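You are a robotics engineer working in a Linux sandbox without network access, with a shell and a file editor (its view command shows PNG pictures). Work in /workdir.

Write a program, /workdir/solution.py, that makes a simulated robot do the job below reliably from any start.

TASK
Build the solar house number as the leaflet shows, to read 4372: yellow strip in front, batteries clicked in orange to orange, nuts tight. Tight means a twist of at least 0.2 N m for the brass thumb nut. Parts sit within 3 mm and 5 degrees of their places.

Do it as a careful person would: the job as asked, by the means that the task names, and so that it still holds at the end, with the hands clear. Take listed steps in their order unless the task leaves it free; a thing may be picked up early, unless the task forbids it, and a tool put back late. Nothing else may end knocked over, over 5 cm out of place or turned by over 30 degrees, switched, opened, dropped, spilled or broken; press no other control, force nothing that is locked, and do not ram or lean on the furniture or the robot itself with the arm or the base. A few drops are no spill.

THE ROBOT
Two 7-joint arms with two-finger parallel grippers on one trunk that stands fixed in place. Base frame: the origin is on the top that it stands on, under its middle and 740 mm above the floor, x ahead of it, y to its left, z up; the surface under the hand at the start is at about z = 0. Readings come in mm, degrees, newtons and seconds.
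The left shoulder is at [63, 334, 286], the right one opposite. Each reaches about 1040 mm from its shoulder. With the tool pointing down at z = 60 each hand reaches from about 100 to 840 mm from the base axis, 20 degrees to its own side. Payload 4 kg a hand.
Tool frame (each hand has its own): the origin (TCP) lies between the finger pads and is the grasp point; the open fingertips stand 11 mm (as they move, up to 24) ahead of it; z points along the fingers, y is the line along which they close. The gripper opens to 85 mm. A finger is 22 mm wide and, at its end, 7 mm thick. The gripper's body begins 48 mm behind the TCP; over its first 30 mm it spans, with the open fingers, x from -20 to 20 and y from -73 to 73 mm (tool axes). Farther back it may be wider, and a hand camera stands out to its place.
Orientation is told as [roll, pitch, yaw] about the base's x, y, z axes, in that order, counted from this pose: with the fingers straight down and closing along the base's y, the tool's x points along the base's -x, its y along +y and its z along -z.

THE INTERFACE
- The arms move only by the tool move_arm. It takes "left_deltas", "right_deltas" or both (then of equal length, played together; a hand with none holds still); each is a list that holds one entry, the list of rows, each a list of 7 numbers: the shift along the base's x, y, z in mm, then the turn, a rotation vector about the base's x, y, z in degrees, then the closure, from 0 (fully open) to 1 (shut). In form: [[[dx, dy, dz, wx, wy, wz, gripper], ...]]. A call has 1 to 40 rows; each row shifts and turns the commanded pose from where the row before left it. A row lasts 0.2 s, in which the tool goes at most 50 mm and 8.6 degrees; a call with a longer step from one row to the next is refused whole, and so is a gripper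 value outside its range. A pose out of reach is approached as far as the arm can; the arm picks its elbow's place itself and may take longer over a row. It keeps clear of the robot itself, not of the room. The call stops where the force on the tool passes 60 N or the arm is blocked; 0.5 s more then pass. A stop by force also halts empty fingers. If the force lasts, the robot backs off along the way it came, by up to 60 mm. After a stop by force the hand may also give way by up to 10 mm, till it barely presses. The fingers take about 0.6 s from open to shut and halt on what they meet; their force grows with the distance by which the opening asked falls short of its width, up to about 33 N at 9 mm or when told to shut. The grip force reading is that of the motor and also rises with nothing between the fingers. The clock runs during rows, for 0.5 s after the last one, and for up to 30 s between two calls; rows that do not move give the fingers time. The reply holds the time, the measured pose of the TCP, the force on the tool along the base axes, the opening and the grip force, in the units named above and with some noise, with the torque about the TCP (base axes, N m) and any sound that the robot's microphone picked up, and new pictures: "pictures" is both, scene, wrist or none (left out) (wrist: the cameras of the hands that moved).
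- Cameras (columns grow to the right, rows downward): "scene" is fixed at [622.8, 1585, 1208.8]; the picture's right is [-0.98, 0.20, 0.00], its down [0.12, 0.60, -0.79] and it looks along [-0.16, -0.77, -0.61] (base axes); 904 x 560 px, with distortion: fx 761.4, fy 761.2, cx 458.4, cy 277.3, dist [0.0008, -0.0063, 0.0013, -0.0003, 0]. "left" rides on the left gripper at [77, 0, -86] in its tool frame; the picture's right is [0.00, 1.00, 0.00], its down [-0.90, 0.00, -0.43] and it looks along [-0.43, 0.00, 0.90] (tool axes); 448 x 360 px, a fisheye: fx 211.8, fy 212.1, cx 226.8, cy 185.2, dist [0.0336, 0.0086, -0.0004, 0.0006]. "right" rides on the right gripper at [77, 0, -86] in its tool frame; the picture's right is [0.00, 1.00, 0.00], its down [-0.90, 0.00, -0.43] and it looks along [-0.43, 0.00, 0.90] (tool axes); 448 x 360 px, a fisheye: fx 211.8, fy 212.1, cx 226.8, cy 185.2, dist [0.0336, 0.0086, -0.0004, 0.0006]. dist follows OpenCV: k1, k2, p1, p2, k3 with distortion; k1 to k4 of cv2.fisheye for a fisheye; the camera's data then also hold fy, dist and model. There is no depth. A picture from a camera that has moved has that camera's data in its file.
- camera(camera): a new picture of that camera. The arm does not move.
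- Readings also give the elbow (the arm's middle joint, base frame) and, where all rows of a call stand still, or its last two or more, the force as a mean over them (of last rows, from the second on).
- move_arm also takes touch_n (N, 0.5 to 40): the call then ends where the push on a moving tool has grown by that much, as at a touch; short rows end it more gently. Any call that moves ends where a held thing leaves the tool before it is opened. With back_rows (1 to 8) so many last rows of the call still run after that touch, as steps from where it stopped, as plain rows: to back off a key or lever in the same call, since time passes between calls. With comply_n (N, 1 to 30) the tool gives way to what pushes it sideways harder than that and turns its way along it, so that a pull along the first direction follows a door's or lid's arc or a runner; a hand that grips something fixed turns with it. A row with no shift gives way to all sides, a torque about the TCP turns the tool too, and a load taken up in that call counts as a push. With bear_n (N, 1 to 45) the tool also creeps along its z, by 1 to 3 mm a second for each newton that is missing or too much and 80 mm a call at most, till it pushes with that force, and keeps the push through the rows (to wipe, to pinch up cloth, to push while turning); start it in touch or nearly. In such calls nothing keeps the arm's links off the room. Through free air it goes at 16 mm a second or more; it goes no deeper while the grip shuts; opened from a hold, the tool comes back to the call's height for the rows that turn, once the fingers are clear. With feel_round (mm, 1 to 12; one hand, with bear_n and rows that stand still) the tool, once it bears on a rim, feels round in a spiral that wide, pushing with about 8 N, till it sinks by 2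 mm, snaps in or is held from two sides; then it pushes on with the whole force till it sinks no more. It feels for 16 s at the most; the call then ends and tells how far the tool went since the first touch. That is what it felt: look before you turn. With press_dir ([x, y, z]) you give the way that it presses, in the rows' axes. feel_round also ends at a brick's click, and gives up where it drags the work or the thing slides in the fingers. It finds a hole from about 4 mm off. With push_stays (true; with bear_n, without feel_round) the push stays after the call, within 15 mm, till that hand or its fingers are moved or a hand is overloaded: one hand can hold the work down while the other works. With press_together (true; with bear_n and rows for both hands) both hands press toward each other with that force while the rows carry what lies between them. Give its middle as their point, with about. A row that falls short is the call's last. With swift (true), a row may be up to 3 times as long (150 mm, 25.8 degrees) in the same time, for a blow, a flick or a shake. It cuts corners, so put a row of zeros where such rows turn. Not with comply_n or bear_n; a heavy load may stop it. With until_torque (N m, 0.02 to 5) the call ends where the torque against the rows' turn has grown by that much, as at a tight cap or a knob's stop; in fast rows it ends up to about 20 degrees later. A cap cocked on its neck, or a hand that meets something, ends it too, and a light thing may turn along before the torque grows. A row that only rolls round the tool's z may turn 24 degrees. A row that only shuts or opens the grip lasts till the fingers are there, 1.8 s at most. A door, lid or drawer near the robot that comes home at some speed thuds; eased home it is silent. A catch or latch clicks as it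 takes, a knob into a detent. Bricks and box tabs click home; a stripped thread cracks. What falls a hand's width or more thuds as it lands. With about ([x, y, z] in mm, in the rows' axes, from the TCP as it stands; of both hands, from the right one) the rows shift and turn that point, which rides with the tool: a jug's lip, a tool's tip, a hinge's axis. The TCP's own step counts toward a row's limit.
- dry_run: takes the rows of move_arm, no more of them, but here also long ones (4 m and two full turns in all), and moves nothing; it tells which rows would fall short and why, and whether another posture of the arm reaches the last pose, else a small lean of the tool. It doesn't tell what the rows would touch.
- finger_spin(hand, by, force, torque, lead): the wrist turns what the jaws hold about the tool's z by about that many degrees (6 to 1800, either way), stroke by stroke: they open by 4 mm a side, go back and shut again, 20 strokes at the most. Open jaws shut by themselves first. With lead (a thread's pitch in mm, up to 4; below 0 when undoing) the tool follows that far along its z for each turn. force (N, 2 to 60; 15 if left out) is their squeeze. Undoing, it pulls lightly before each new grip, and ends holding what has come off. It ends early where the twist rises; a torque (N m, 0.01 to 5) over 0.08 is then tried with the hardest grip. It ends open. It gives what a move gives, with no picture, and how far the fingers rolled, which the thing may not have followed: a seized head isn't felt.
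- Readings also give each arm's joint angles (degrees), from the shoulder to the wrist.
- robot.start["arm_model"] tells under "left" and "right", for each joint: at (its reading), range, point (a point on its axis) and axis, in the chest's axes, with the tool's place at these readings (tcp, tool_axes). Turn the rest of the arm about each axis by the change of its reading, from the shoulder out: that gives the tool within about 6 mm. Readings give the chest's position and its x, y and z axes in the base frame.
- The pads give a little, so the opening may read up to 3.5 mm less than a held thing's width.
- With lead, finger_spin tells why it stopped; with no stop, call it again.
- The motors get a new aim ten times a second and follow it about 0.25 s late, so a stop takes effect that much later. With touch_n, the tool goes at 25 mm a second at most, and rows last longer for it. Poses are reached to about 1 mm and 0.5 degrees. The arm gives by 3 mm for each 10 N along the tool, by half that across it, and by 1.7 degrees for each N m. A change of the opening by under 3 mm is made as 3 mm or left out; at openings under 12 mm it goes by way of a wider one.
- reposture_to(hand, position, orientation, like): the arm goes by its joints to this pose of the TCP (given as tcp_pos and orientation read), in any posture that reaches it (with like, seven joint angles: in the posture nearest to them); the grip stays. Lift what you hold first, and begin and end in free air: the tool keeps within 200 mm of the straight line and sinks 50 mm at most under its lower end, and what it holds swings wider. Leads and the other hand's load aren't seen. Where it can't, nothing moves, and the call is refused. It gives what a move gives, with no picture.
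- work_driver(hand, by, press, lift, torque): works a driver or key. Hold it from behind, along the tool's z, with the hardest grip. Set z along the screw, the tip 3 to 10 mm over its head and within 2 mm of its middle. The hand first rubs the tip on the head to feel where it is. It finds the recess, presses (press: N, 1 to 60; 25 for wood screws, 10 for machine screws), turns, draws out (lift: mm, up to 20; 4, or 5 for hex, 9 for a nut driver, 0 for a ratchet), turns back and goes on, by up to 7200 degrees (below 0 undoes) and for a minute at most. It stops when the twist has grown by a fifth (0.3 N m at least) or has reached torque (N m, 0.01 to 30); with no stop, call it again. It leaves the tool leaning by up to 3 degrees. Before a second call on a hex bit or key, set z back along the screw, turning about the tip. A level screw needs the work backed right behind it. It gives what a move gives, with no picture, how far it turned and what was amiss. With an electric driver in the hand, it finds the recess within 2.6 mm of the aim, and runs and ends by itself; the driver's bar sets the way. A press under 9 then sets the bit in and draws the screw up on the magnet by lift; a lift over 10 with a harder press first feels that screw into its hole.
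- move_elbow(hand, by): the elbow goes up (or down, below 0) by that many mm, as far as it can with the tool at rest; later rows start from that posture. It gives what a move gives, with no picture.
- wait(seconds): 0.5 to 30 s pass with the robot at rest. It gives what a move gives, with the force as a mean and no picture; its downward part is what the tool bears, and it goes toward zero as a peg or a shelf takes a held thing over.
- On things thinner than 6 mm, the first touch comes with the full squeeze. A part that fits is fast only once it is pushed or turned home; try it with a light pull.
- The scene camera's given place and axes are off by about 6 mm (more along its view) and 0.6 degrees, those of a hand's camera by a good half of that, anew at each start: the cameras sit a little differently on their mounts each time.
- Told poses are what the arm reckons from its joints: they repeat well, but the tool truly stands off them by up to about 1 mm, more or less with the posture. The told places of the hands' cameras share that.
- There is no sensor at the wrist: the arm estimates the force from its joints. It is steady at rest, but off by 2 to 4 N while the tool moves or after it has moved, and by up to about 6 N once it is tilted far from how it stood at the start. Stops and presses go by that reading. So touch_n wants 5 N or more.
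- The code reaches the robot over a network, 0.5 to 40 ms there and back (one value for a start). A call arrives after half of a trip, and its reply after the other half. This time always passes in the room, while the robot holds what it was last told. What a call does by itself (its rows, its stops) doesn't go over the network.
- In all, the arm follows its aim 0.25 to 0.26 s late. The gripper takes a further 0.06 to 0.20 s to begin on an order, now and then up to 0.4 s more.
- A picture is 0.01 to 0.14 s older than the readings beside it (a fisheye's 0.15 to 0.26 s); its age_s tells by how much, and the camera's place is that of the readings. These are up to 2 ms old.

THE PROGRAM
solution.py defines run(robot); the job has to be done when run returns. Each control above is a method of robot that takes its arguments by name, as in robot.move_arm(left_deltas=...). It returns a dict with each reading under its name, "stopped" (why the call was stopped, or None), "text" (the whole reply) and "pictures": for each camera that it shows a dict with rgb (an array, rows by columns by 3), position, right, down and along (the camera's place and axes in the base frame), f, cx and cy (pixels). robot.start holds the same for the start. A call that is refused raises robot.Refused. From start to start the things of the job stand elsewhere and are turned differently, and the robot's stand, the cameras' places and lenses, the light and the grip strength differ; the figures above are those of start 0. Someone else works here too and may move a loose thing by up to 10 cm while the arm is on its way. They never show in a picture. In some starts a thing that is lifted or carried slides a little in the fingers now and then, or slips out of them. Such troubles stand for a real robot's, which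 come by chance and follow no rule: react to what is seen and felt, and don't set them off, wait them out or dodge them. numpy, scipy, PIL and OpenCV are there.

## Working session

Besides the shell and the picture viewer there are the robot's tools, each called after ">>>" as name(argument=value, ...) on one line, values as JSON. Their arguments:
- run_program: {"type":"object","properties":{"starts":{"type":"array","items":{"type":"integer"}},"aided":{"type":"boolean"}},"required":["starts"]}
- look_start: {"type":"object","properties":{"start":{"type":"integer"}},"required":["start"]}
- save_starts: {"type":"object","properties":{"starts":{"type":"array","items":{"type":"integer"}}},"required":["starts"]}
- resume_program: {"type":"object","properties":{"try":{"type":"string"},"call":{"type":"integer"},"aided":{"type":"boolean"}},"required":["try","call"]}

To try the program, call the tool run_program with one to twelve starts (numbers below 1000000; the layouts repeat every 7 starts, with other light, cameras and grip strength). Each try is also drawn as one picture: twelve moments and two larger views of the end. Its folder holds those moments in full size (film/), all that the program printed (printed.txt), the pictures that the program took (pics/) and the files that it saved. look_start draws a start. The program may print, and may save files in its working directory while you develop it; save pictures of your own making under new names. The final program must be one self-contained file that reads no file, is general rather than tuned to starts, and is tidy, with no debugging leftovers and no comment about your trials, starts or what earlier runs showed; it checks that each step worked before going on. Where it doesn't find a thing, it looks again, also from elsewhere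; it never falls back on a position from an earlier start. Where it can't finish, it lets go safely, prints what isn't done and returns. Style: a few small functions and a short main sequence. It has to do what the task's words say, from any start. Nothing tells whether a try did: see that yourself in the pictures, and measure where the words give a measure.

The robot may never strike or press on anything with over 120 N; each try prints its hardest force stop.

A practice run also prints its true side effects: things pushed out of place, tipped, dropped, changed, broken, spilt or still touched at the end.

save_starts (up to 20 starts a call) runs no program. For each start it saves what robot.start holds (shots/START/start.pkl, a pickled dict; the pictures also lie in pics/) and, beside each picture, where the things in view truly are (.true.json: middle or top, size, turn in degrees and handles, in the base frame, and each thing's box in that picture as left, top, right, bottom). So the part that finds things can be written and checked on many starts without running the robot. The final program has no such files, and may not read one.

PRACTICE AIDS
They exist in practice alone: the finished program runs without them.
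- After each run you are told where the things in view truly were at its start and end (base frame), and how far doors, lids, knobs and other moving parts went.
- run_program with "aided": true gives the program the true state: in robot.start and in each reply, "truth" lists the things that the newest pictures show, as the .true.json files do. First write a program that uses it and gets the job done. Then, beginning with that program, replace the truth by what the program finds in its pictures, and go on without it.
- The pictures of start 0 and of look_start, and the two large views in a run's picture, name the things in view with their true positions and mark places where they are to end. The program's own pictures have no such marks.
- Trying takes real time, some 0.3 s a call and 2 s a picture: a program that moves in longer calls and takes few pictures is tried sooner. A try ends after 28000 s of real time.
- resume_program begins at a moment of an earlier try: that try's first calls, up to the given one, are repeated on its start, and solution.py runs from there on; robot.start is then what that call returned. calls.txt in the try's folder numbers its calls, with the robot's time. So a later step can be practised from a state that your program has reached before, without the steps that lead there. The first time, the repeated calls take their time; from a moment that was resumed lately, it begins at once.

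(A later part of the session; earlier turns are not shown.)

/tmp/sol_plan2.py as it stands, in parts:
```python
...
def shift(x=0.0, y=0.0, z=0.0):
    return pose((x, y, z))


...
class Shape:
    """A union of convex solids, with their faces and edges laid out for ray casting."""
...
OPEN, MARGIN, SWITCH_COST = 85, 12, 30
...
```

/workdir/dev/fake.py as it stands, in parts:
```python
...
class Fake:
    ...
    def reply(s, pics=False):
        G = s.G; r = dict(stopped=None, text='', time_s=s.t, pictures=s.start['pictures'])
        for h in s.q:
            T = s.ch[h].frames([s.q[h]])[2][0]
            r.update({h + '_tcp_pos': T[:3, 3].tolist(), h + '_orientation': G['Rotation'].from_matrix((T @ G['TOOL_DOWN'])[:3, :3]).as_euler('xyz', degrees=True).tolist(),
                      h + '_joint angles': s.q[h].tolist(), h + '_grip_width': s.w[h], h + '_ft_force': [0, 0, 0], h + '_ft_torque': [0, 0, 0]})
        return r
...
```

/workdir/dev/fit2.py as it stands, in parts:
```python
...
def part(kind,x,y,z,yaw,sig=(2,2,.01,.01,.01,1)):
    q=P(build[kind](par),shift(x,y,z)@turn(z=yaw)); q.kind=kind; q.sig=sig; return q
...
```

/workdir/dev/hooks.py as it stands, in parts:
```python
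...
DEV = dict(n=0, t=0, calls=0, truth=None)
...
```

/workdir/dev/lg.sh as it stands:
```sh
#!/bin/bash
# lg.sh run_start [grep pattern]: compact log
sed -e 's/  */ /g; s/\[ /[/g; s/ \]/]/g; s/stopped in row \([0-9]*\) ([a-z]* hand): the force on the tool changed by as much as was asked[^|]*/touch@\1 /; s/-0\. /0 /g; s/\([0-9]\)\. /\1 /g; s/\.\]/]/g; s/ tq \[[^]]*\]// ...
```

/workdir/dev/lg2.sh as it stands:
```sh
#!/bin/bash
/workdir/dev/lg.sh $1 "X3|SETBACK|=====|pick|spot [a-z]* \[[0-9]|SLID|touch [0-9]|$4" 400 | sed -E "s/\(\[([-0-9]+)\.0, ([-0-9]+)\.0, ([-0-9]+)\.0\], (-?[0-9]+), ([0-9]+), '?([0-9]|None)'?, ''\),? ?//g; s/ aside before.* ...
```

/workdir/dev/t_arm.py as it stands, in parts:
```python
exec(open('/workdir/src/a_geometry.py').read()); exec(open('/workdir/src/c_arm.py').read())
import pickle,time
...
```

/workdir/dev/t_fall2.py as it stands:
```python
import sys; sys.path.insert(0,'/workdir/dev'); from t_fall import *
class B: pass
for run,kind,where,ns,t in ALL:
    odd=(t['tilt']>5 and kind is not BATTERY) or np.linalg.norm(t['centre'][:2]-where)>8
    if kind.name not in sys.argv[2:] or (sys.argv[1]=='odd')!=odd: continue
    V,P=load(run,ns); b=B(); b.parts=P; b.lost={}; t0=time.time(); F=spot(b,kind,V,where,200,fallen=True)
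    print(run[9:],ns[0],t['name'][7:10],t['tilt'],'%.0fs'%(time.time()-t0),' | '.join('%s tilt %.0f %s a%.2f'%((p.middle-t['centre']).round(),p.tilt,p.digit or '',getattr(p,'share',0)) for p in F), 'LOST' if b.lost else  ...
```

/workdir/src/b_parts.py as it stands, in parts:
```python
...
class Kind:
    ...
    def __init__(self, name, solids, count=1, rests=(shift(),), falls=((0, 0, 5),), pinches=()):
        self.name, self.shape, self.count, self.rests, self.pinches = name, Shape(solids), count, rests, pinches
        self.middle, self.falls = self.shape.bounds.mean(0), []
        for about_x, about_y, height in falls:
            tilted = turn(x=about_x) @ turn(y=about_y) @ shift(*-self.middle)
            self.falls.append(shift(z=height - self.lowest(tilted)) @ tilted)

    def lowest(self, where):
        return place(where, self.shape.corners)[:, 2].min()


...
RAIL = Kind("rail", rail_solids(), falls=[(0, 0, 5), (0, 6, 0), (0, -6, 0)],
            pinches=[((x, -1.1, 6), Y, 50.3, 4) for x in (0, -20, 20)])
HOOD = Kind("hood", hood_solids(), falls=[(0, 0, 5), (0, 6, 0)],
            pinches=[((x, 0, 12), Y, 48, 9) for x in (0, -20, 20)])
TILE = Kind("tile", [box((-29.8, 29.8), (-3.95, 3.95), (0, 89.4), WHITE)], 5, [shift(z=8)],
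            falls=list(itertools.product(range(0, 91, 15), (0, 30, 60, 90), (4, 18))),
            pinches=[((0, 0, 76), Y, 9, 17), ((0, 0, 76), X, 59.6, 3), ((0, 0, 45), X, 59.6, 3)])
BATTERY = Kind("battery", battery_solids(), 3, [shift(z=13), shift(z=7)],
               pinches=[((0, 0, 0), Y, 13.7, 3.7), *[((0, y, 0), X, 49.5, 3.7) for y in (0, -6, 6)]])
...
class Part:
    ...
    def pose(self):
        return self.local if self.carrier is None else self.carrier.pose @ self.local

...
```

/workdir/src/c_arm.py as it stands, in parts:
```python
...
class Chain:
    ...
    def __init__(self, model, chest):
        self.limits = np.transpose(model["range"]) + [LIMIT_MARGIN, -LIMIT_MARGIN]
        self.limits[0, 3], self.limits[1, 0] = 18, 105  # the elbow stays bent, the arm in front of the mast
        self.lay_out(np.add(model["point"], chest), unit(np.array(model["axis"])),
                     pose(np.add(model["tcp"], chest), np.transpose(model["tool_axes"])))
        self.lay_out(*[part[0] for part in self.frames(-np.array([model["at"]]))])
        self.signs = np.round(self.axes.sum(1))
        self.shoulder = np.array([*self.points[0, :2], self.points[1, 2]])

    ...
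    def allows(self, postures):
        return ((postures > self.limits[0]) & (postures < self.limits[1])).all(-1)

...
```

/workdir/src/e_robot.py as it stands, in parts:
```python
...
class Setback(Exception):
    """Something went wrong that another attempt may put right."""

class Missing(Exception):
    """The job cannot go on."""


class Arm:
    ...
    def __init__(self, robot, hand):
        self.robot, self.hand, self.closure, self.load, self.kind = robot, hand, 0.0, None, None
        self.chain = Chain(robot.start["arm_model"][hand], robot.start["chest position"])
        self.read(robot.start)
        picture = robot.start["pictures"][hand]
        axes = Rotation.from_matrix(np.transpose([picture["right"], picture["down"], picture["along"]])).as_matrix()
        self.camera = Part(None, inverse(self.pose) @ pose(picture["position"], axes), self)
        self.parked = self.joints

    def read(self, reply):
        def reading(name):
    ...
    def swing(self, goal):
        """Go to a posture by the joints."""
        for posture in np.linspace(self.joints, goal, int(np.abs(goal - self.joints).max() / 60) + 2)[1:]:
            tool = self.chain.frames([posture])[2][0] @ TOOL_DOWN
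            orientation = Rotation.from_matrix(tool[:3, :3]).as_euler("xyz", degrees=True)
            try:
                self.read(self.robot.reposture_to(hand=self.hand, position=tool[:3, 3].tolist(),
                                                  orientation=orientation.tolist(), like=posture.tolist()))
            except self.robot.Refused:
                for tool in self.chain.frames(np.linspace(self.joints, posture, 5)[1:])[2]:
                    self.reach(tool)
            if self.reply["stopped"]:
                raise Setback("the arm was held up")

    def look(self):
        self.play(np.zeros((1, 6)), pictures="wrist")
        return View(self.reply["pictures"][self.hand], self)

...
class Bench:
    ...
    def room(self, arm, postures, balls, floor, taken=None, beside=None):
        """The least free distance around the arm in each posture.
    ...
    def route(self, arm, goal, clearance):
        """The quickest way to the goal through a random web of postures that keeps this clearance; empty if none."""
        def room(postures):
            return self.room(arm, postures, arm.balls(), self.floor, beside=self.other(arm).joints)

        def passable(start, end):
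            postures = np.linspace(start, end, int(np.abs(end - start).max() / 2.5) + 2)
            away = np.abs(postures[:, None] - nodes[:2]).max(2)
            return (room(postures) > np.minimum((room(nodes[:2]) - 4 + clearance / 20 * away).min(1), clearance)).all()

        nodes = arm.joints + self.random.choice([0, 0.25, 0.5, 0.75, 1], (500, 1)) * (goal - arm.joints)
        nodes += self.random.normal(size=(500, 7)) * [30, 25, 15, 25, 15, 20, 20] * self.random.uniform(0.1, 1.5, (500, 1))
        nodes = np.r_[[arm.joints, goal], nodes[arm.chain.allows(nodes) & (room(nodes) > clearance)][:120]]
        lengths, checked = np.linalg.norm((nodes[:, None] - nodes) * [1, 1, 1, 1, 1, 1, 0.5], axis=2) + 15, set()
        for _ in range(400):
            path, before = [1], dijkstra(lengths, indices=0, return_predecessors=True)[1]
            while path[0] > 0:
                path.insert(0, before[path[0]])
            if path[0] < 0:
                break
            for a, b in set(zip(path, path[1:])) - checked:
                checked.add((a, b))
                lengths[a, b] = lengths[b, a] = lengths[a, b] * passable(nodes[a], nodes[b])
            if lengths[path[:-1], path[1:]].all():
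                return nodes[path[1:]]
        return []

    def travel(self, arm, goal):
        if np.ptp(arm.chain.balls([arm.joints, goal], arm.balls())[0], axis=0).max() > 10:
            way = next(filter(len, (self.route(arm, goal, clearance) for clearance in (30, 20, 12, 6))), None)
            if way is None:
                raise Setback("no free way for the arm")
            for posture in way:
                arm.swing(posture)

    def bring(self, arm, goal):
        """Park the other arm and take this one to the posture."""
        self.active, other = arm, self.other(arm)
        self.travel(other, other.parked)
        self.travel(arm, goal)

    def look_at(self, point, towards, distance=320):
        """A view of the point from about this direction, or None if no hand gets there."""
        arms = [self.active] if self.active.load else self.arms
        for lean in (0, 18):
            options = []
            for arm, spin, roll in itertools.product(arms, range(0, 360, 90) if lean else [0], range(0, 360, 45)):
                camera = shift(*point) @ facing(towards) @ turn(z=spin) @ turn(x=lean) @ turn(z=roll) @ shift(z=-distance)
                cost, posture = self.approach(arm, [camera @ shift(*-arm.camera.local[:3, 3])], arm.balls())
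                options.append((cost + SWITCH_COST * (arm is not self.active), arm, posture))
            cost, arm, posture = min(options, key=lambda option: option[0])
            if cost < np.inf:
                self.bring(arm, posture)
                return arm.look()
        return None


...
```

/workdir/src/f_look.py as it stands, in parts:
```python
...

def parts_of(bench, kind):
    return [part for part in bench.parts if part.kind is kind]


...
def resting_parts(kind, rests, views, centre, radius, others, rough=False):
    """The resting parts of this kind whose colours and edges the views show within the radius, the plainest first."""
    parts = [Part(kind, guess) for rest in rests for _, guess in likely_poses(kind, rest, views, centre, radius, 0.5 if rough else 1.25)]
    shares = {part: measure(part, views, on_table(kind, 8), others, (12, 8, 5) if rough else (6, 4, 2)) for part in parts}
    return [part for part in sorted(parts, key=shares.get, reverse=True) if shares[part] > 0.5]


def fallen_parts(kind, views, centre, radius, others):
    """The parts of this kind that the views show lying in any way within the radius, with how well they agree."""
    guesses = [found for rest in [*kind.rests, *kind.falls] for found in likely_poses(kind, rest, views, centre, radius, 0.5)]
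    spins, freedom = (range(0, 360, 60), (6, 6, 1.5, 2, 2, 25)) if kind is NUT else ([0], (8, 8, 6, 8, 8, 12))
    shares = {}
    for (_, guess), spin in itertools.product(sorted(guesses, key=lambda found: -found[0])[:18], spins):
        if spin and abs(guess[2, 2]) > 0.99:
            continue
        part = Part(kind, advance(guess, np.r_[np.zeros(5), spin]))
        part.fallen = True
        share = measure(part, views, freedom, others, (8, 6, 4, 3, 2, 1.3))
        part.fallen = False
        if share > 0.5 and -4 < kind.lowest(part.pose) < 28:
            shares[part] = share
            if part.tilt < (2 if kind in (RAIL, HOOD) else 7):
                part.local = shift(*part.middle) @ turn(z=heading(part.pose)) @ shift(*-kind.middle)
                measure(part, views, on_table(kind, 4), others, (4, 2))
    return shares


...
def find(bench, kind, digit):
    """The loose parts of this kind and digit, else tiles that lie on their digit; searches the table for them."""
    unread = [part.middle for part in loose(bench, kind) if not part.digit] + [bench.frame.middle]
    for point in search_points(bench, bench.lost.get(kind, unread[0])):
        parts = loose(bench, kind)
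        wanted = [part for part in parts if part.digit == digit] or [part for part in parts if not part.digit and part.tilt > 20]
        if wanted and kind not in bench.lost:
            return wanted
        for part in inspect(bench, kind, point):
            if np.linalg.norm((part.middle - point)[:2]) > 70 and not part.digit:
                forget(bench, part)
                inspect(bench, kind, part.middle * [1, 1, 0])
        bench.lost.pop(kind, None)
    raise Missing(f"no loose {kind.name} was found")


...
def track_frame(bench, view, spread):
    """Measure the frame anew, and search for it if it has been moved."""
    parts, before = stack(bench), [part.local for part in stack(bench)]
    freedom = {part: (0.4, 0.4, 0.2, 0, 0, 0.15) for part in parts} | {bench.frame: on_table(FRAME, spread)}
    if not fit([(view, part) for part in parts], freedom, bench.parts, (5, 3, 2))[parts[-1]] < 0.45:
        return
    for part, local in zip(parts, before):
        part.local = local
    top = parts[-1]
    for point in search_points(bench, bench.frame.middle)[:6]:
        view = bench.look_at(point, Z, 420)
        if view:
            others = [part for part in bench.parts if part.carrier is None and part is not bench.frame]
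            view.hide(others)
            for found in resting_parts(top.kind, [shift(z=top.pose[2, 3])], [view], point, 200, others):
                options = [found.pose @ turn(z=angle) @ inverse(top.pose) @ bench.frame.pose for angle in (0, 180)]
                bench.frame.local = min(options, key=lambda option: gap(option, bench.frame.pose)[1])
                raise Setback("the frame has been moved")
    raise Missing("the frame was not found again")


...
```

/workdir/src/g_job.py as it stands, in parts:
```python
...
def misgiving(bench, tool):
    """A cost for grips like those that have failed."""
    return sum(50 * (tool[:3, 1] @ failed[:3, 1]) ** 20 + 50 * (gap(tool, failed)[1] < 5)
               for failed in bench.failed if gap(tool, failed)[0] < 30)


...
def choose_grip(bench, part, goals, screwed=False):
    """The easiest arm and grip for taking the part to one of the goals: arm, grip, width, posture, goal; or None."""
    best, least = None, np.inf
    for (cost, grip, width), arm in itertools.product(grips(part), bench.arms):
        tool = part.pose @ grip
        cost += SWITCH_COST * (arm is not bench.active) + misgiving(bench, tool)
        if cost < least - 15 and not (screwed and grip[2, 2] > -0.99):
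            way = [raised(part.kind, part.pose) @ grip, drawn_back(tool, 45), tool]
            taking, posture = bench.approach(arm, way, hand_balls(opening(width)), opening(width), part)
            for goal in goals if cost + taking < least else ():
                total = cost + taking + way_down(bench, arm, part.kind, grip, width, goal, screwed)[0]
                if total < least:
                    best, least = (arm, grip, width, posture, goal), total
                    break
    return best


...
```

```bash
cd /workdir; python3 - <<'E'
import sys; sys.path.insert(0,'dev'); from ed import *
sub('src/c_arm.py',[('''        self.limits[0, 3], self.limits[1, 0] = 18, 105  # the elbow stays bent, the arm in front of the mast
''','''        self.limits[0, [0, 1, 3]], self.limits[1, 0] = (-140, -45, 18), 105  # the arm stays in front, its elbow bent
''')])
sub('src/e_robot.py',[('''class Missing(Exception):''','''class Blocked(Setback):
    """The arm has no free way to where it should go."""


class Missing(Exception):'''),
('''        self.parked = self.joints

''','''        self.parked, self.trail = self.joints, [self.joints]

'''),
('''        """Go to a posture by the joints."""
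''','''        """Go to a posture by the joints."""
        self.trail = [goal, self.joints, *self.trail[:22]]
'''),
('''        """The quickest way to the goal through a random web of postures that keeps this clearance; empty if none."""''',
'''        """The quickest way to the goal through earlier and random postures that keeps this clearance; empty if none."""'''),
('''        nodes = np.r_[[arm.joints, goal], nodes[arm.chain.allows(nodes) & (room(nodes) > clearance)][:120]]
''','''        nodes = np.r_[[arm.parked], arm.trail, nodes[arm.chain.allows(nodes)]]
        nodes = np.r_[[arm.joints, goal], nodes[room(nodes) > clearance][:130]]
'''),
('''raise Setback("no free way for the arm")''','''raise Blocked("no free way for the arm")'''),
('''                self.bring(arm, posture)
                return arm.look()
''','''                with contextlib.suppress(Blocked):
                    self.bring(arm, posture)
                    return arm.look()
''')])
E
dev/lg2.sh 023_start103 "battery 1" 60 NONE
```

```text
[383 t851] ===== battery 1
[383 t851] X3 mode slip
[383 t851] pick battery left lean 0 [72 4 0 125 0 51 124]
[397 t880] X3 DROP battery
[398 t883] SETBACK the battery slipped out of the fingers
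[413 t915] spot battery v89 [([132, 27, 13], 165, 0)]
[413 t915] pick battery left lean 0 [76 9 0 119 0 52 -62]
[420 t936] SETBACK the fingers did not get down round the battery
[422 t939] pick battery left lean 10 [68 13 0 115 -9 59 -48]
[428 t949] SETBACK the fingers did not get down round the battery
[430 t951] pick battery left lean 0 [77 9 0 119 0 52 -61]
[436 t961] SETBACK the fingers did not get down round the battery
[438 t964] pick battery left lean 10 [68 13 0 115 -9 59 131]
[447 t986] SETBACK the fingers did not get down round the battery
[449 t989] pick battery left lean 10 [68 13 0 115 -9 59 131]
[454 t998] SETBACK the fingers did not get down round the battery
[456 t1001] pick battery left lean 20 [62 18 0 110 -15 67 142]
[462 t1012] SETBACK the fingers did not get down round the battery
[464 t1015] pick battery left lean 20 [62 18 0 110 -16 67 -38]
[473 t1036] SETBACK the fingers did not get down round the battery
[475 t1039] pick battery left lean 10 [69 13 0 115 -9 59 -47]
[481 t1049] SETBACK the fingers did not get down round the battery
[483 t1052] pick battery left lean 0 [77 9 0 119 0 52 -62]
[489 t1062] SETBACK the fingers did not get down round the battery
[491 t1065] pick battery left lean 20 [62 18 0 110 -16 66 -39]
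[497 t1076] SETBACK the fingers did not get down round the battery
[499 t1079] pick battery left lean 10 [69 13 0 115 -9 59 -48]
[505 t1090] SETBACK the fingers did not get down round the battery
```

```bash
cd /workdir; dev/lg2.sh 023_start100 "rail" 70 "truth" | tail -50; cat dev/x3.py
```

```text
[463 t1140] pick rail right lean 0 [82 25 0 97 0 58 7]
[484 t1199] X3 offset [-1.96 -1.06 0]
[489 t1204] touch 10 height 11.42
[491 t1213] touch 10 height -0.78
[493 t1215] ===== battery 1
[493 t1215] X3 mode slip
[493 t1215] pick battery left lean 0 [97 30 0 87 0 63 -114]
[506 t1245] SETBACK the fingers missed the battery
[528 t1295] spot battery v127 [([13, -197, 12], -161, 7), ([-0, -158, 13], 19, 0)]
[528 t1295] truth [('igh', [0, -158, 13], 19, 6), ('igh', [14, -197, 13], -161, 0), ('igh', [28, -236, 13], 19, 0)]
[528 t1295] pick battery left lean 0 [97 30 0 87 0 63 64]
[543 t1339] X3 DROP battery
[544 t1342] SETBACK the battery slipped out of the fingers
[560 t1379] spot battery v133 [([5, -173, 13], 20, 0)]
[560 t1379] truth [('igh', [5, -173, 13], 19, 120), ('igh', [15, -199, 13], -161, 4), ('igh', [29, -238, 13], 19, 0)]
[560 t1379] pick battery left lean 10 [100 26 0 95 6 50 -34]
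[585 t1461] touch 8 height 0.76
[587 t1464] pick battery right lean 0 [82 24 0 97 0 59 8]
[612 t1513] touch 9 height 1.37
[617 t1519] touch 38 height -0.05
[620 t1522] ===== battery 2
[620 t1522] X3 mode slip
[620 t1522] pick battery left lean 33 [100 56 -21 48 36 105 47]
[635 t1558] SETBACK the arm was held up
[636 t1559] pick battery left lean 33 [100 56 -21 48 36 105 47]
[643 t1568] X3 DROP battery
[644 t1572] SETBACK the battery slipped out of the fingers
[665 t1622] spot battery v147 [([15, -198, 13], -161, 0)]
[665 t1622] truth [('igh', [230, 110, 124], -72, 119), ('igh', [15, -197, 13], -161, 16), ('igh', [28, -236, 13], 19, 0)]
[665 t1622] pick battery left lean 0 [95 35 0 78 0 67 66]
[692 t1683] touch 9 height -0.70
[697 t1690] touch 38 height -0.65
[700 t1692] ===== hood
[700 t1692] X3 mode slip
[700 t1692] pick hood left lean 0 [71 59 0 30 0 91 16]
[709 t1706] X3 DROP hood
[710 t1709] SETBACK the hood slipped out of the fingers
[726 t1744] spot hood v158 [([286, -309, 11], -84, 0)]
[726 t1744] truth [('ane', [286, -309, 12], -84, 0)]
[726 t1744] pick hood left lean 0 [70 60 0 29 0 91 13]
[750 t1794] X3 offset [1.88 1.32 0]
[754 t1798] touch 10 height -0.88
[756 t1800] ===== nut 1
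[756 t1800] X3 mode side
[756 t1800] pick nut left lean 45 [63 33 0 102 -67 43 -66]
[770 t1832] SLID [-2.3 0 3 0 -0.5 0] err [-0.4 0.6 -4.6] yaw -75 tilt 90
[774 t1840] touch 8 height -7.62
[776 t1842] X3 laid side [153.31 -238.02 7.58]
[793 t1880] spot nut v169 [([158, -236, 13], -23, 87)]
[793 t1880] truth [('hum', [156, -240, 13], 149, 90), ('hum', [6, -393, 8], -109, 0)]

# ---- experiment: disturb parts before their step, then let the program recover
X3 = dict(done=set(), things={}, g=None, drop=False)
_read3 = Arm.read
def _x3_read(self, reply):
    for t in reply.get('truth') or []:
        if any(w in t['name'] for w in ('rack', 'rest', 'box', 'tin', 'case')) or not any(k in t['name'] for k in ('tile', 'nut', 'battery', 'rail', 'hood', 'frame', 'leaflet')): X3['things'][t['name']] = t
    _read3(self, reply)
Arm.read = _x3_read
def free_spots(b, part, room):
    P = place(b.frame.pose, [(x, y, 0) for x in range(-450, 451, 30) for y in range(-270, 151, 30)])
    ok = np.ones(len(P), bool)
    for o in b.parts:
        if o is not part: ok &= o.kind.shape.distance(place(inverse(o.pose), P + 10 * Z)) > room
    for t in X3['things'].values():
        if np.max(t['size']) < 500:
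            q = np.abs(place(inverse(shift(*t['centre']) @ turn(z=t['yaw'])), P)[:, :2]) - np.array(t['size'][:2]) / 2
            ok &= np.linalg.norm(np.maximum(q, 0), axis=1) > room
    P = P[ok]; return P[np.linalg.norm(P - part.middle, axis=1).argsort()]
def lay(b, part, tilts, spots):
    for p in spots[:12:3]:
        goals = [turn(z=yaw) @ tilts @ shift(*-part.kind.middle) for yaw in X3['g'].permutation(8) * 45 + X3['g'].uniform(0, 45)]
        plan = choose_grip(b, part, [shift(p[0], p[1], 2 - part.kind.lowest(w)) @ w for w in goals[:4]])
        if plan:
            pick(b, part, *plan[:4]); put_down(b, [plan[4]]); return True
    log('X3 no plan')
_rise3 = rise
def rise(arm):
    if X3['drop'] and arm.load:
        X3['drop'] = False; g = X3['g']; k = g.integers(2, 5); pace = g.uniform(25, 35); w = float(arm.width)
        rows = [[0, 0, pace, 0, 0, 0, 1.0 if i < k else 1 - (w + 4) / 85] for i in range(5)]
        arm.robot.move_arm(**{arm.hand + '_deltas': [rows]}); DEV['calls'] += 1; log('X3 DROP', arm.load.kind.name); arm.grip(0)
    _rise3(arm)
_fetch3 = fetch
def fetch(b, step):
    if step.name not in X3['done']:
        X3['done'].add(step.name); g = X3['g']
        mode = g.choice({TILE: ['slip', 'slip', 'faceup', 'facedown', 'edge'], BATTERY: ['slip'], NUT: ['side', 'inverted', 'side', 'inverted', 'slip']}.get(step.kind, ['slip', 'none']))
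        log('X3 mode', mode)
        if mode == 'slip': X3['drop'] = True
        elif mode != 'none':
            part = min(find(b, step.kind, step.digit), key=lambda p: gap(p.pose, step.goal(b))[0]); spots = free_spots(b, part, 75 if step.kind is TILE else 60)
            tilts = dict(faceup=turn(x=-40), facedown=turn(x=40), edge=turn(y=90), side=turn(x=90), inverted=turn(x=90))[mode]
            if lay(b, part, tilts, spots):
                if mode == 'inverted': lay(b, part, turn(x=180), [part.middle])
                del b.bare[-1 if mode == 'inverted' else len(b.bare):]
                forget(b, part); log('X3 laid', mode, part.middle)
    return _fetch3(b, step)
_line3 = line_up
def line_up(b, step, entry):
    for n, t in enumerate(_line3(b, step, entry)):
        if n == 0 and step.kind in (RAIL, HOOD):
            d = shift(*step.goal(b)[:3, :3] @ [X3['g'].uniform(-1, 1), X3['g'].choice([-2.2, 2.2]), 0]); t = d @ t; log('X3 offset', d[:3, 3]); b.active.reach(shift(z=entry + 4) @ t, 0.4)
        yield t
_run3 = run
def run(robot):
    X3['g'] = np.random.default_rng(int(abs(robot.start['pictures']['left']['f']) * 1000)); spin = robot.finger_spin
    STEPS[:] = [s for s in STEPS if s.name not in ('tile 2', 'battery 3')]; STEPS[-1].fasten = None
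    _run3(robot)
```

```bash
cd /workdir; dev/lg.sh 023_start100 "." 220 | awk '/===== battery 1/{p=1} p' | head -14; sed -n '503,507p' runs/023_start100/calls.txt | cut -c1-300; echo;  dev/lg.sh 023_start100 "." 220 | awk '/===== battery 2/{p=1} p' | head -16;  sed -n '632,637p' runs/023_start100/calls.txt | cut -c1-300
```

```text
[493 t1215] ===== battery 1
[493 t1215] X3 mode slip
[493 t1215] pick battery left lean 0 [97 30 0 87 0 63 -114]
[494 t1216] route right [64 22 1 102 0 56 46] -> [-110 9 0 74 0 97 0] c 30 vias 0 cpu 0.1
[497 t1226] route left [-106 9 6 74 -1 97 2] -> [97 30 0 87 0 63 -114] c 30 vias 0 cpu 0.1
[502 t1239] fit v125 battery 0.91 d[3 0.1 0 0 0 2.8] err [-0.7 0.3 -6] yaw 0.1 tilt 0
[504 t1241] fit v126 battery 0.67 d[-1.9 -1 0 0 0 0.1] err [-2.9 0 -6] yaw 0.2 tilt 0
[506 t1245] SETBACK the fingers missed the battery
[508 t1248] route left [97 30 0 87 0 62 -116] -> [-110 9 0 74 0 97 0] c 30 vias 0 cpu 0.1
[512 t1260] route right [-107 9 4 74 -1 97 1] -> [-159 14 28 125 9 75 -43] c 30 vias 0 cpu 0.1
[514 t1264] route right [-155 14 33 125 8 74 -42] -> [-161 0 0 137 28 63 128] c 30 vias 1 cpu 0.2
[519 t1277] route right [-143 0 18 138 28 63 128] -> [37 22 0 120 -11 72 103] c 30 vias 2 cpu 1.0
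[525 t1291] route right [37 22 0 120 -11 72 103] -> [79 25 0 103 -2 82 86] c 30 vias 1 cpu 0.1
[528 t1295] spot battery [127, 128, 129, 130] [([28.0, -236.0, 13.0], 20, 0, None, ''), ([13.0, -197.0, 12.0], -161, 7, None, 'new'), ([-0.0, -158.0, 13.0], 19, 0, None, 'new')] cpu 12
503 1240.7 s move_arm
504 1241.4 s move_arm
505 1243.8 s move_arm
506 1245.0 s move_arm
507 1246.6 s move_arm

[620 t1522] ===== battery 2
[620 t1522] X3 mode slip
[620 t1522] pick battery left lean 33 [100 56 -21 48 36 105 47]
[621 t1525] route right [68 28 -2 91 1 61 38] -> [-110 9 0 74 0 97 0] c 30 vias 0 cpu 0.1
[624 t1535] route left [-106 9 5 74 -1 97 1] -> [100 56 -21 48 36 105 47] c 30 vias -1 cpu 2.0
[624 t1535] route left [-106 9 5 74 -1 97 1] -> [100 56 -21 48 36 105 47] c 20 vias -1 cpu 2.0
[624 t1535] route left [-106 9 5 74 -1 97 1] -> [100 56 -21 48 36 105 47] c 12 vias 2 cpu 2.0
[635 t1558] SETBACK the arm was held up
[636 t1559] pick battery left lean 33 [100 56 -21 48 36 105 47]
[638 t1563] fit v145 battery 0.93 d[0.1 0.4 0 0 0 0] err [0.4 -0.2 -0.7] yaw 0.4 tilt 3
[640 t1565] fit v146 battery 0.69 d[0.3 -0.2 0 0 0 -0.3] err [0.1 0.1 -0.7] yaw 0.1 tilt 3
[643 t1568] X3 DROP battery
[644 t1572] SETBACK the battery slipped out of the fingers
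[646 t1573] route left [99 56 -23 49 38 105 46] -> [-110 9 0 74 0 97 0] c 30 vias -1 cpu 2.1
[646 t1573] route left [99 56 -23 49 38 105 46] -> [-110 9 0 74 0 97 0] c 20 vias -1 cpu 2.1
[646 t1573] route left [99 56 -23 49 38 105 46] -> [-110 9 0 74 0 97 0] c 12 vias 1 cpu 2.0
632 1555.9 s move_arm
633 1556.7 s move_arm
634 1557.4 s move_arm
635 1558.1 s move_arm
636 1559.2 s move_arm
637 1562.1 s move_arm
```

```bash
cd /workdir; dev/lg.sh 023_start103 "." 220 | awk '/===== battery 1/{p=1} p' | sed -n '14,32p'
```

```text
[413 t915] spot battery [89, 90, 91, 92] [([122.0, -13.0, 13.0], -14, 0, None, ''), ([132.0, 27.0, 13.0], 165, 0, None, 'new')] cpu 10
[413 t915] truth [('igh', [134.0, 41.0, 13.0], -15.0, 141), ('igh', [132.0, 26.0, 13.0], 165.0, 0), ('igh', [121.0, -13.0, 13.0], -15.0, 0)]
[413 t915] pick battery left lean 0 [76 9 0 119 0 52 -62]
[414 t926] route left [9 0 6 139 -42 57 -105] -> [76 9 0 119 0 52 -62] c 30 vias 0 cpu 0.1
[417 t932] fit v93 battery 0.82 d[-0.1 0.1 0 0 0 -1.5] err [0.4 -1 -0.5] yaw -1.3 tilt 0
[419 t934] fit v94 battery 0.65 d[-0.2 0.1 0 0 0 1.3] err [0.6 -1 -0.5] yaw 0.1 tilt 0
[420 t936] reply left [132 27.9 40.9] f [-0.2, -0.1, -0.6] w 31.9 | touch@2 | 
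[420 t936] SETBACK the fingers did not get down round the battery
[422 t939] pick battery left lean 10 [68 13 0 115 -9 59 -48]
[423 t942] route left [73 9 -4 120 1 51 -62] -> [68 13 0 115 -9 59 -48] c 30 vias 0 cpu 0.1
[425 t944] fit v95 battery 0.91 d[-0.3 -1.6 0 0 0 -0.5] err [-0.3 -0.6 -0.5] yaw -0.5 tilt 0
[427 t946] fit v96 battery 0.63 d[-0.8 -0.1 0 0 0 0.2] err [0.5 -0.3 -0.5] yaw -0.2 tilt 0
[428 t949] reply left [133.3 25 44.2] f [-1.8, -0.4, 2.3] w 31.9 | touch@2 | 
[428 t949] SETBACK the fingers did not get down round the battery
[430 t951] pick battery left lean 0 [77 9 0 119 0 52 -61]
[431 t954] route left [68 13 -1 115 -9 58 -48] -> [77 9 0 119 0 52 -61] c 30 vias 0 cpu 0.1
[433 t956] fit v97 battery 0.93 d[1.1 0.1 0 0 0 -0.2] err [-0.6 -0.6 -0.5] yaw -0.4 tilt 0
[435 t959] fit v98 battery 0.68 d[-0.8 -0.2 0 0 0 1] err [0.1 -0.3 -0.5] yaw 0.6 tilt 0
[436 t961] reply left [131.3 24.6 42.6] f [0.3, -0.1, 1.1] w 31.9 | touch@2 | 
```

```bash
cd /workdir; grep -n "rests" src/*.py dev/t_rand.py dev/t_fall2.py dev/t_track.py dev/hooks.py | cut -c1-170
```

```text
src/b_parts.py:60:    """A sort of thing: its shape, how many there are, how it rests or lies after a fall, and where it can be pinched.
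src/b_parts.py:66:    def __init__(self, name, solids, count=1, rests=(shift(),), falls=((0, 0, 5),), pinches=()):
src/b_parts.py:67:        self.name, self.shape, self.count, self.rests, self.pinches = name, Shape(solids), count, rests, pinches
src/f_look.py:19:    """The freedom of a part that rests somewhere within this many mm."""
src/f_look.py:34:def resting_parts(kind, rests, views, centre, radius, others, rough=False):
src/f_look.py:36:    parts = [Part(kind, guess) for rest in rests for _, guess in likely_poses(kind, rest, views, centre, radius, 0.5 if rough else 1.25)]
src/f_look.py:43:    guesses = [found for rest in [*kind.rests, *kind.falls] for found in likely_poses(kind, rest, views, centre, radius, 0.5)]
src/f_look.py:69:    known, shares = len(bench.parts), dict.fromkeys(resting_parts(kind, kind.rests, views, centre, radius, bench.parts, rough), 0.6)
src/g_job.py:141:    """Poses at various headings in which the part, tilted this much about its x, rests where it is now."""
src/g_job.py:153:            places += [bare.pose @ shift(x) @ part.kind.rests[-1] for x in (0, -70, 70, -130, 130)]
src/g_job.py:228:    """Press lightly and go round in small circles, so that what rests on a rim finds its way in."""
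dev/t_rand.py:7:        P=[Part(k,T@k.rests[0]) for k in (FRAME,LEAFLET,HOOD,RAIL,TILE,BATTERY,NUT) for T in off.true_of(seed,k)]
```

```bash
cd /workdir; export OMP_NUM_THREADS=1 OPENBLAS_NUM_THREADS=1; python3 - <<'E'
import sys; sys.path.insert(0,'dev'); from ed import *
sub('src/b_parts.py',[('''    """A sort of thing: its shape, how many there are, how it rests or lies after a fall, and where it can be pinched.
''','''    """A sort of thing: its shape, its number, the height at which it is laid out, how it may fall and be pinched.
'''),
('''count=1, rests=(shift(),), falls=((0, 0, 5),), pinches=()):
        self.name, self.shape, self.count, self.rests, self.pinches = name, Shape(solids), count, rests, pinches
''','''count=1, height=0, falls=(), pinches=()):
        self.name, self.shape, self.count, self.rest, self.pinches = name, Shape(solids), count, shift(z=height), pinches
'''),
('''        for about_x, about_y, height in falls:''','''        for about_x, about_y, above in falls:'''),
('''shift(z=height - self.lowest(tilted))''','''shift(z=above - self.lowest(tilted))'''),
('''WHITE)], 5, [shift(z=8)],''','''WHITE)], 5, 8,'''),
('''3, [shift(z=13), shift(z=7)],''','''3, 13, falls=[(0, 0, 0)],'''),
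])
sub('src/f_look.py',[('''def resting_parts(kind, rests, views''','''def resting_parts(kind, rest, views'''),
('''for rest in rests for _, guess in likely_poses''','''for _, guess in likely_poses'''),
('''[*kind.rests, *kind.falls]''','''[kind.rest, *kind.falls]'''),
('''resting_parts(kind, kind.rests, views''','''resting_parts(kind, kind.rest, views'''),
('''resting_parts(top.kind, [shift(z=top.pose[2, 3])], [view]''','''resting_parts(top.kind, shift(z=top.pose[2, 3]), [view]'''),
('''(2 if kind in (RAIL, HOOD) else 7)''','''{RAIL: 2, HOOD: 2, BATTERY: 25}.get(kind, 7)'''),
('''            return wanted
''','''            return wanted
        if bench.active.reply["time_s"] > SEARCH_TIME:
            break
'''),
('''def parts_of(bench, kind):''','''SEARCH_TIME = 4000


def parts_of(bench, kind):'''),
])
sub('src/g_job.py',[('''bare.pose @ shift(x) @ part.kind.rests[-1] for x''','''bare.pose @ shift(x, 0, -part.kind.lowest(shift())) for x'''),
('''        cost += SWITCH_COST * (arm is not bench.active) + misgiving(bench, tool)
        if cost < least - 15 and not''','''        doubt = misgiving(bench, tool)
        cost += SWITCH_COST * (arm is not bench.active) + doubt
        if cost < least - 15 and doubt < 180 and not''')])
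sub('dev/t_rand.py',[('k.rests[0]','k.rest')])
E
cat >> dev/hooks.py <<'E'
_fetch_h = fetch
def fetch(bench, step):
    if DEV['t'] > 2600: raise Missing('dev time cap')
    return _fetch_h(bench, step)
SEARCH_TIME = 2400
E
dev/build.sh dev/hooks.py; (timeout 550 python3 dev/t_rand.py 0 1 2 3 > /tmp/r1.txt 2>&1 & timeout 550 python3 dev/t_rand.py 4 5 6 > /tmp/r2.txt 2>&1; wait); cat /tmp/r1.txt /tmp/r2.txt
```

```text
1589 solution.py
seed 0 cpu 14 robot 280 frame [395. 189.] -132
    tl0 tl0 tl0 tl0 rr0 br0 br10 bl32 hl0 nl0 nr0
seed 1 cpu 55 robot 323 frame [365. 244.] -134
    tl0 tl0 tl0 tl0 rr10 br10 br0 br0 hr0 nr0 nl0 nr10 nr0
seed 2 cpu 56 robot 391 frame [250.  48.] -72
    tl0 tr10 tl0 tl0 rl0 bl0 bl0 bl10 bl10 hl0 nl20 nr0 nr32 nr0
seed 3 cpu 12 robot 310 frame [301. 294.] -89
    tl0 tl0 tl0 tl0 rr32 br10 br0 br0 hr0 nl0 nl0
FAKE: move falls short right [120. -41.  79.  98.  40.  91. 136.] [120. -37.  76.  89.  37. 100. 140.]
seed 4 cpu 70 robot 342 frame [258. -32.] -83
    tl0 tl10 tl0 tr10 rl10 bl0 bl10 br32 hr0 nr32 nr0 nr10 nr0
seed 5 cpu 12 robot 303 frame [340. 297.] -103
    tl0 tl10 tl0 tl0 rr0 bl0 bl0 bl10 hl0 nl0 nl0
seed 6 cpu 10 robot 308 frame [340. 304.] -95
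    tl0 tl0 tl0 tl0 rr10 bl10 bl10 bl0 hl0 nl0 nl0
```

```bash
cd /workdir; grep -E "=====|pick|route|SETB" /tmp/w/4/log.txt | sed 's/  */ /g; s/\. / /g' | cut -c1-130 | awk '/===== rail/{p=1} p' | head -60; grep -A3 "===== rail" /tmp/w/3/log.txt | sed 's/  */ /g; s/\. / /g'
```

```text
[68 t104] ===== rail
[68 t104] pick rail left lean 10 [84 25 0 97 3 67 16.]
[69 t105] route right [ 34 3 1 128 -13 45 -107.] -> [-110 9 0 74 -0 97 0.] c 30 vias 0 cpu 0.1
[72 t113] route left [-110 9 0 74 -0 97 0.] -> [84 25 0 97 3 67 16.] c 30 vias 0 cpu 0.1
[80 t129] route left [84 25 0 97 3 67 16.] -> [77 27 0 94 1 69 5.] c 30 vias 1 cpu 0.1
[88 t136] ===== battery 1
[88 t136] pick battery left lean 0 [ 78 46 -0 56 0 77 -66.]
[89 t137] route left [66 30 2 89 2 71 18.] -> [ 78 46 -0 56 0 77 -66.] c 30 vias 0 cpu 0.1
[95 t146] route left [ 78 46 -0 56 0 77 -66.] -> [ 57 14 0 113 -0 53 26.] c 30 vias 0 cpu 0.1
[108 t160] ===== battery 2
[108 t160] pick battery left lean 10 [ 75 59 0 32 -9 94 -64.]
[109 t160] route left [ 57 14 0 113 -0 53 26.] -> [ 75 59 0 32 -9 94 -64.] c 30 vias 0 cpu 0.1
[115 t170] route left [ 75 59 0 32 -9 94 -64.] -> [ 58 15 0 112 -6 44 -151.] c 30 vias 0 cpu 0.1
[128 t183] ===== battery 3
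[128 t183] pick battery right lean 32 [-12 10 0 129 -0 73 -0.]
[129 t184] route left [ 58 16 0 111 -6 44 -151.] -> [-110 9 0 74 -0 97 0.] c 30 vias 0 cpu 0.1
[132 t194] route right [-110 9 0 74 -0 97 0.] -> [-12 10 0 129 -0 73 -0.] c 30 vias 0 cpu 0.0
[138 t204] route right [-12 10 0 129 -0 73 -0.] -> [ 15 5 0 136 -48 45 -62.] c 30 vias 1 cpu 0.1
[151 t216] ===== hood
[151 t216] pick hood right lean 0 [-14 9 0 120 -0 51 -98.]
[152 t217] route right [ 16 6 0 136 -49 44 -61.] -> [-14 9 0 120 -0 51 -98.] c 30 vias 0 cpu 0.0
[157 t224] route right [-14 9 0 120 -0 51 -98.] -> [ 46 23 0 99 -0 58 -129.] c 30 vias 0 cpu 0.1
[165 t233] ===== nut 1
[165 t233] pick nut right lean 32 [-57 13 0 125 5 73 7.]
[166 t234] route right [ 54 15 -2 112 1 53 -140.] -> [-57 13 0 125 5 73 7.] c 30 vias 1 cpu 0.1
[174 t247] route right [-57 13 0 125 5 73 7.] -> [-4 35 0 88 -2 89 -3.] c 30 vias 0 cpu 0.0
[179 t255] pick nut right lean 0 [ -2 11 0 116 -0 53 -36.]
[180 t256] route right [-4 35 0 88 -2 89 -3.] -> [ -2 11 0 116 -0 53 -36.] c 30 vias 0 cpu 0.0
[185 t262] route right [ -2 11 0 116 -0 53 -36.] -> [ 48 33 -32 88 18 65 43.] c 30 vias 1 cpu 0.1
[203 t287] ===== nut 2
[203 t287] pick nut right lean 10 [-44 3 0 126 1 60 6.]
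[204 t288] route right [ 48 33 -32 88 19 64 43.] -> [-44 3 0 126 1 60 6.] c 30 vias 0 cpu 0.1
[210 t298] route right [-44 3 0 126 1 60 6.] -> [ 76 22 0 100 -2 67 -12.] c 30 vias 1 cpu 0.1
[217 t310] pick nut right lean 0 [ 78 15 0 110 -0 55 45.]
[218 t311] route right [ 76 23 0 101 -2 66 -12.] -> [ 78 15 0 110 -0 55 45.] c 30 vias 0 cpu 0.1
[223 t318] route right [ 78 15 0 110 -0 55 45.] -> [ 34 2 0 126 -0 52 63.] c 30 vias 1 cpu 0.1
[64 t92] ===== rail
[64 t92] pick rail right lean 32 [78 29 -0 99 -7 20 11.]
[65 t92] route left [ 29 5 0 125 -0 50 -120.] -> [-110 9 0 74 -0 97 0.] c 30 vias 0 cpu 0.1
[68 t101] route right [-110 9 0 74 -0 97 0.] -> [78 29 -0 99 -7 20 11.] c 30 vias 0 cpu 0.1
```

```bash
cd /workdir; for r in 022_start10 019_start3 023_start101; do grep -h "pick rail" runs/$r/log.txt; done; cp -r src /tmp/src_v22
```

```text
[107 t200] pick rail left lean 45 [ 108.   21.   48.  136.   12.   67. -149.]
[463 t1070] pick rail right lean 32 [78. 29. -0. 99. -8. 20. 13.]
[496 t1138] pick rail right lean 45 [ 80.  28.  -0. 113. -17.  -6.  15.]
```

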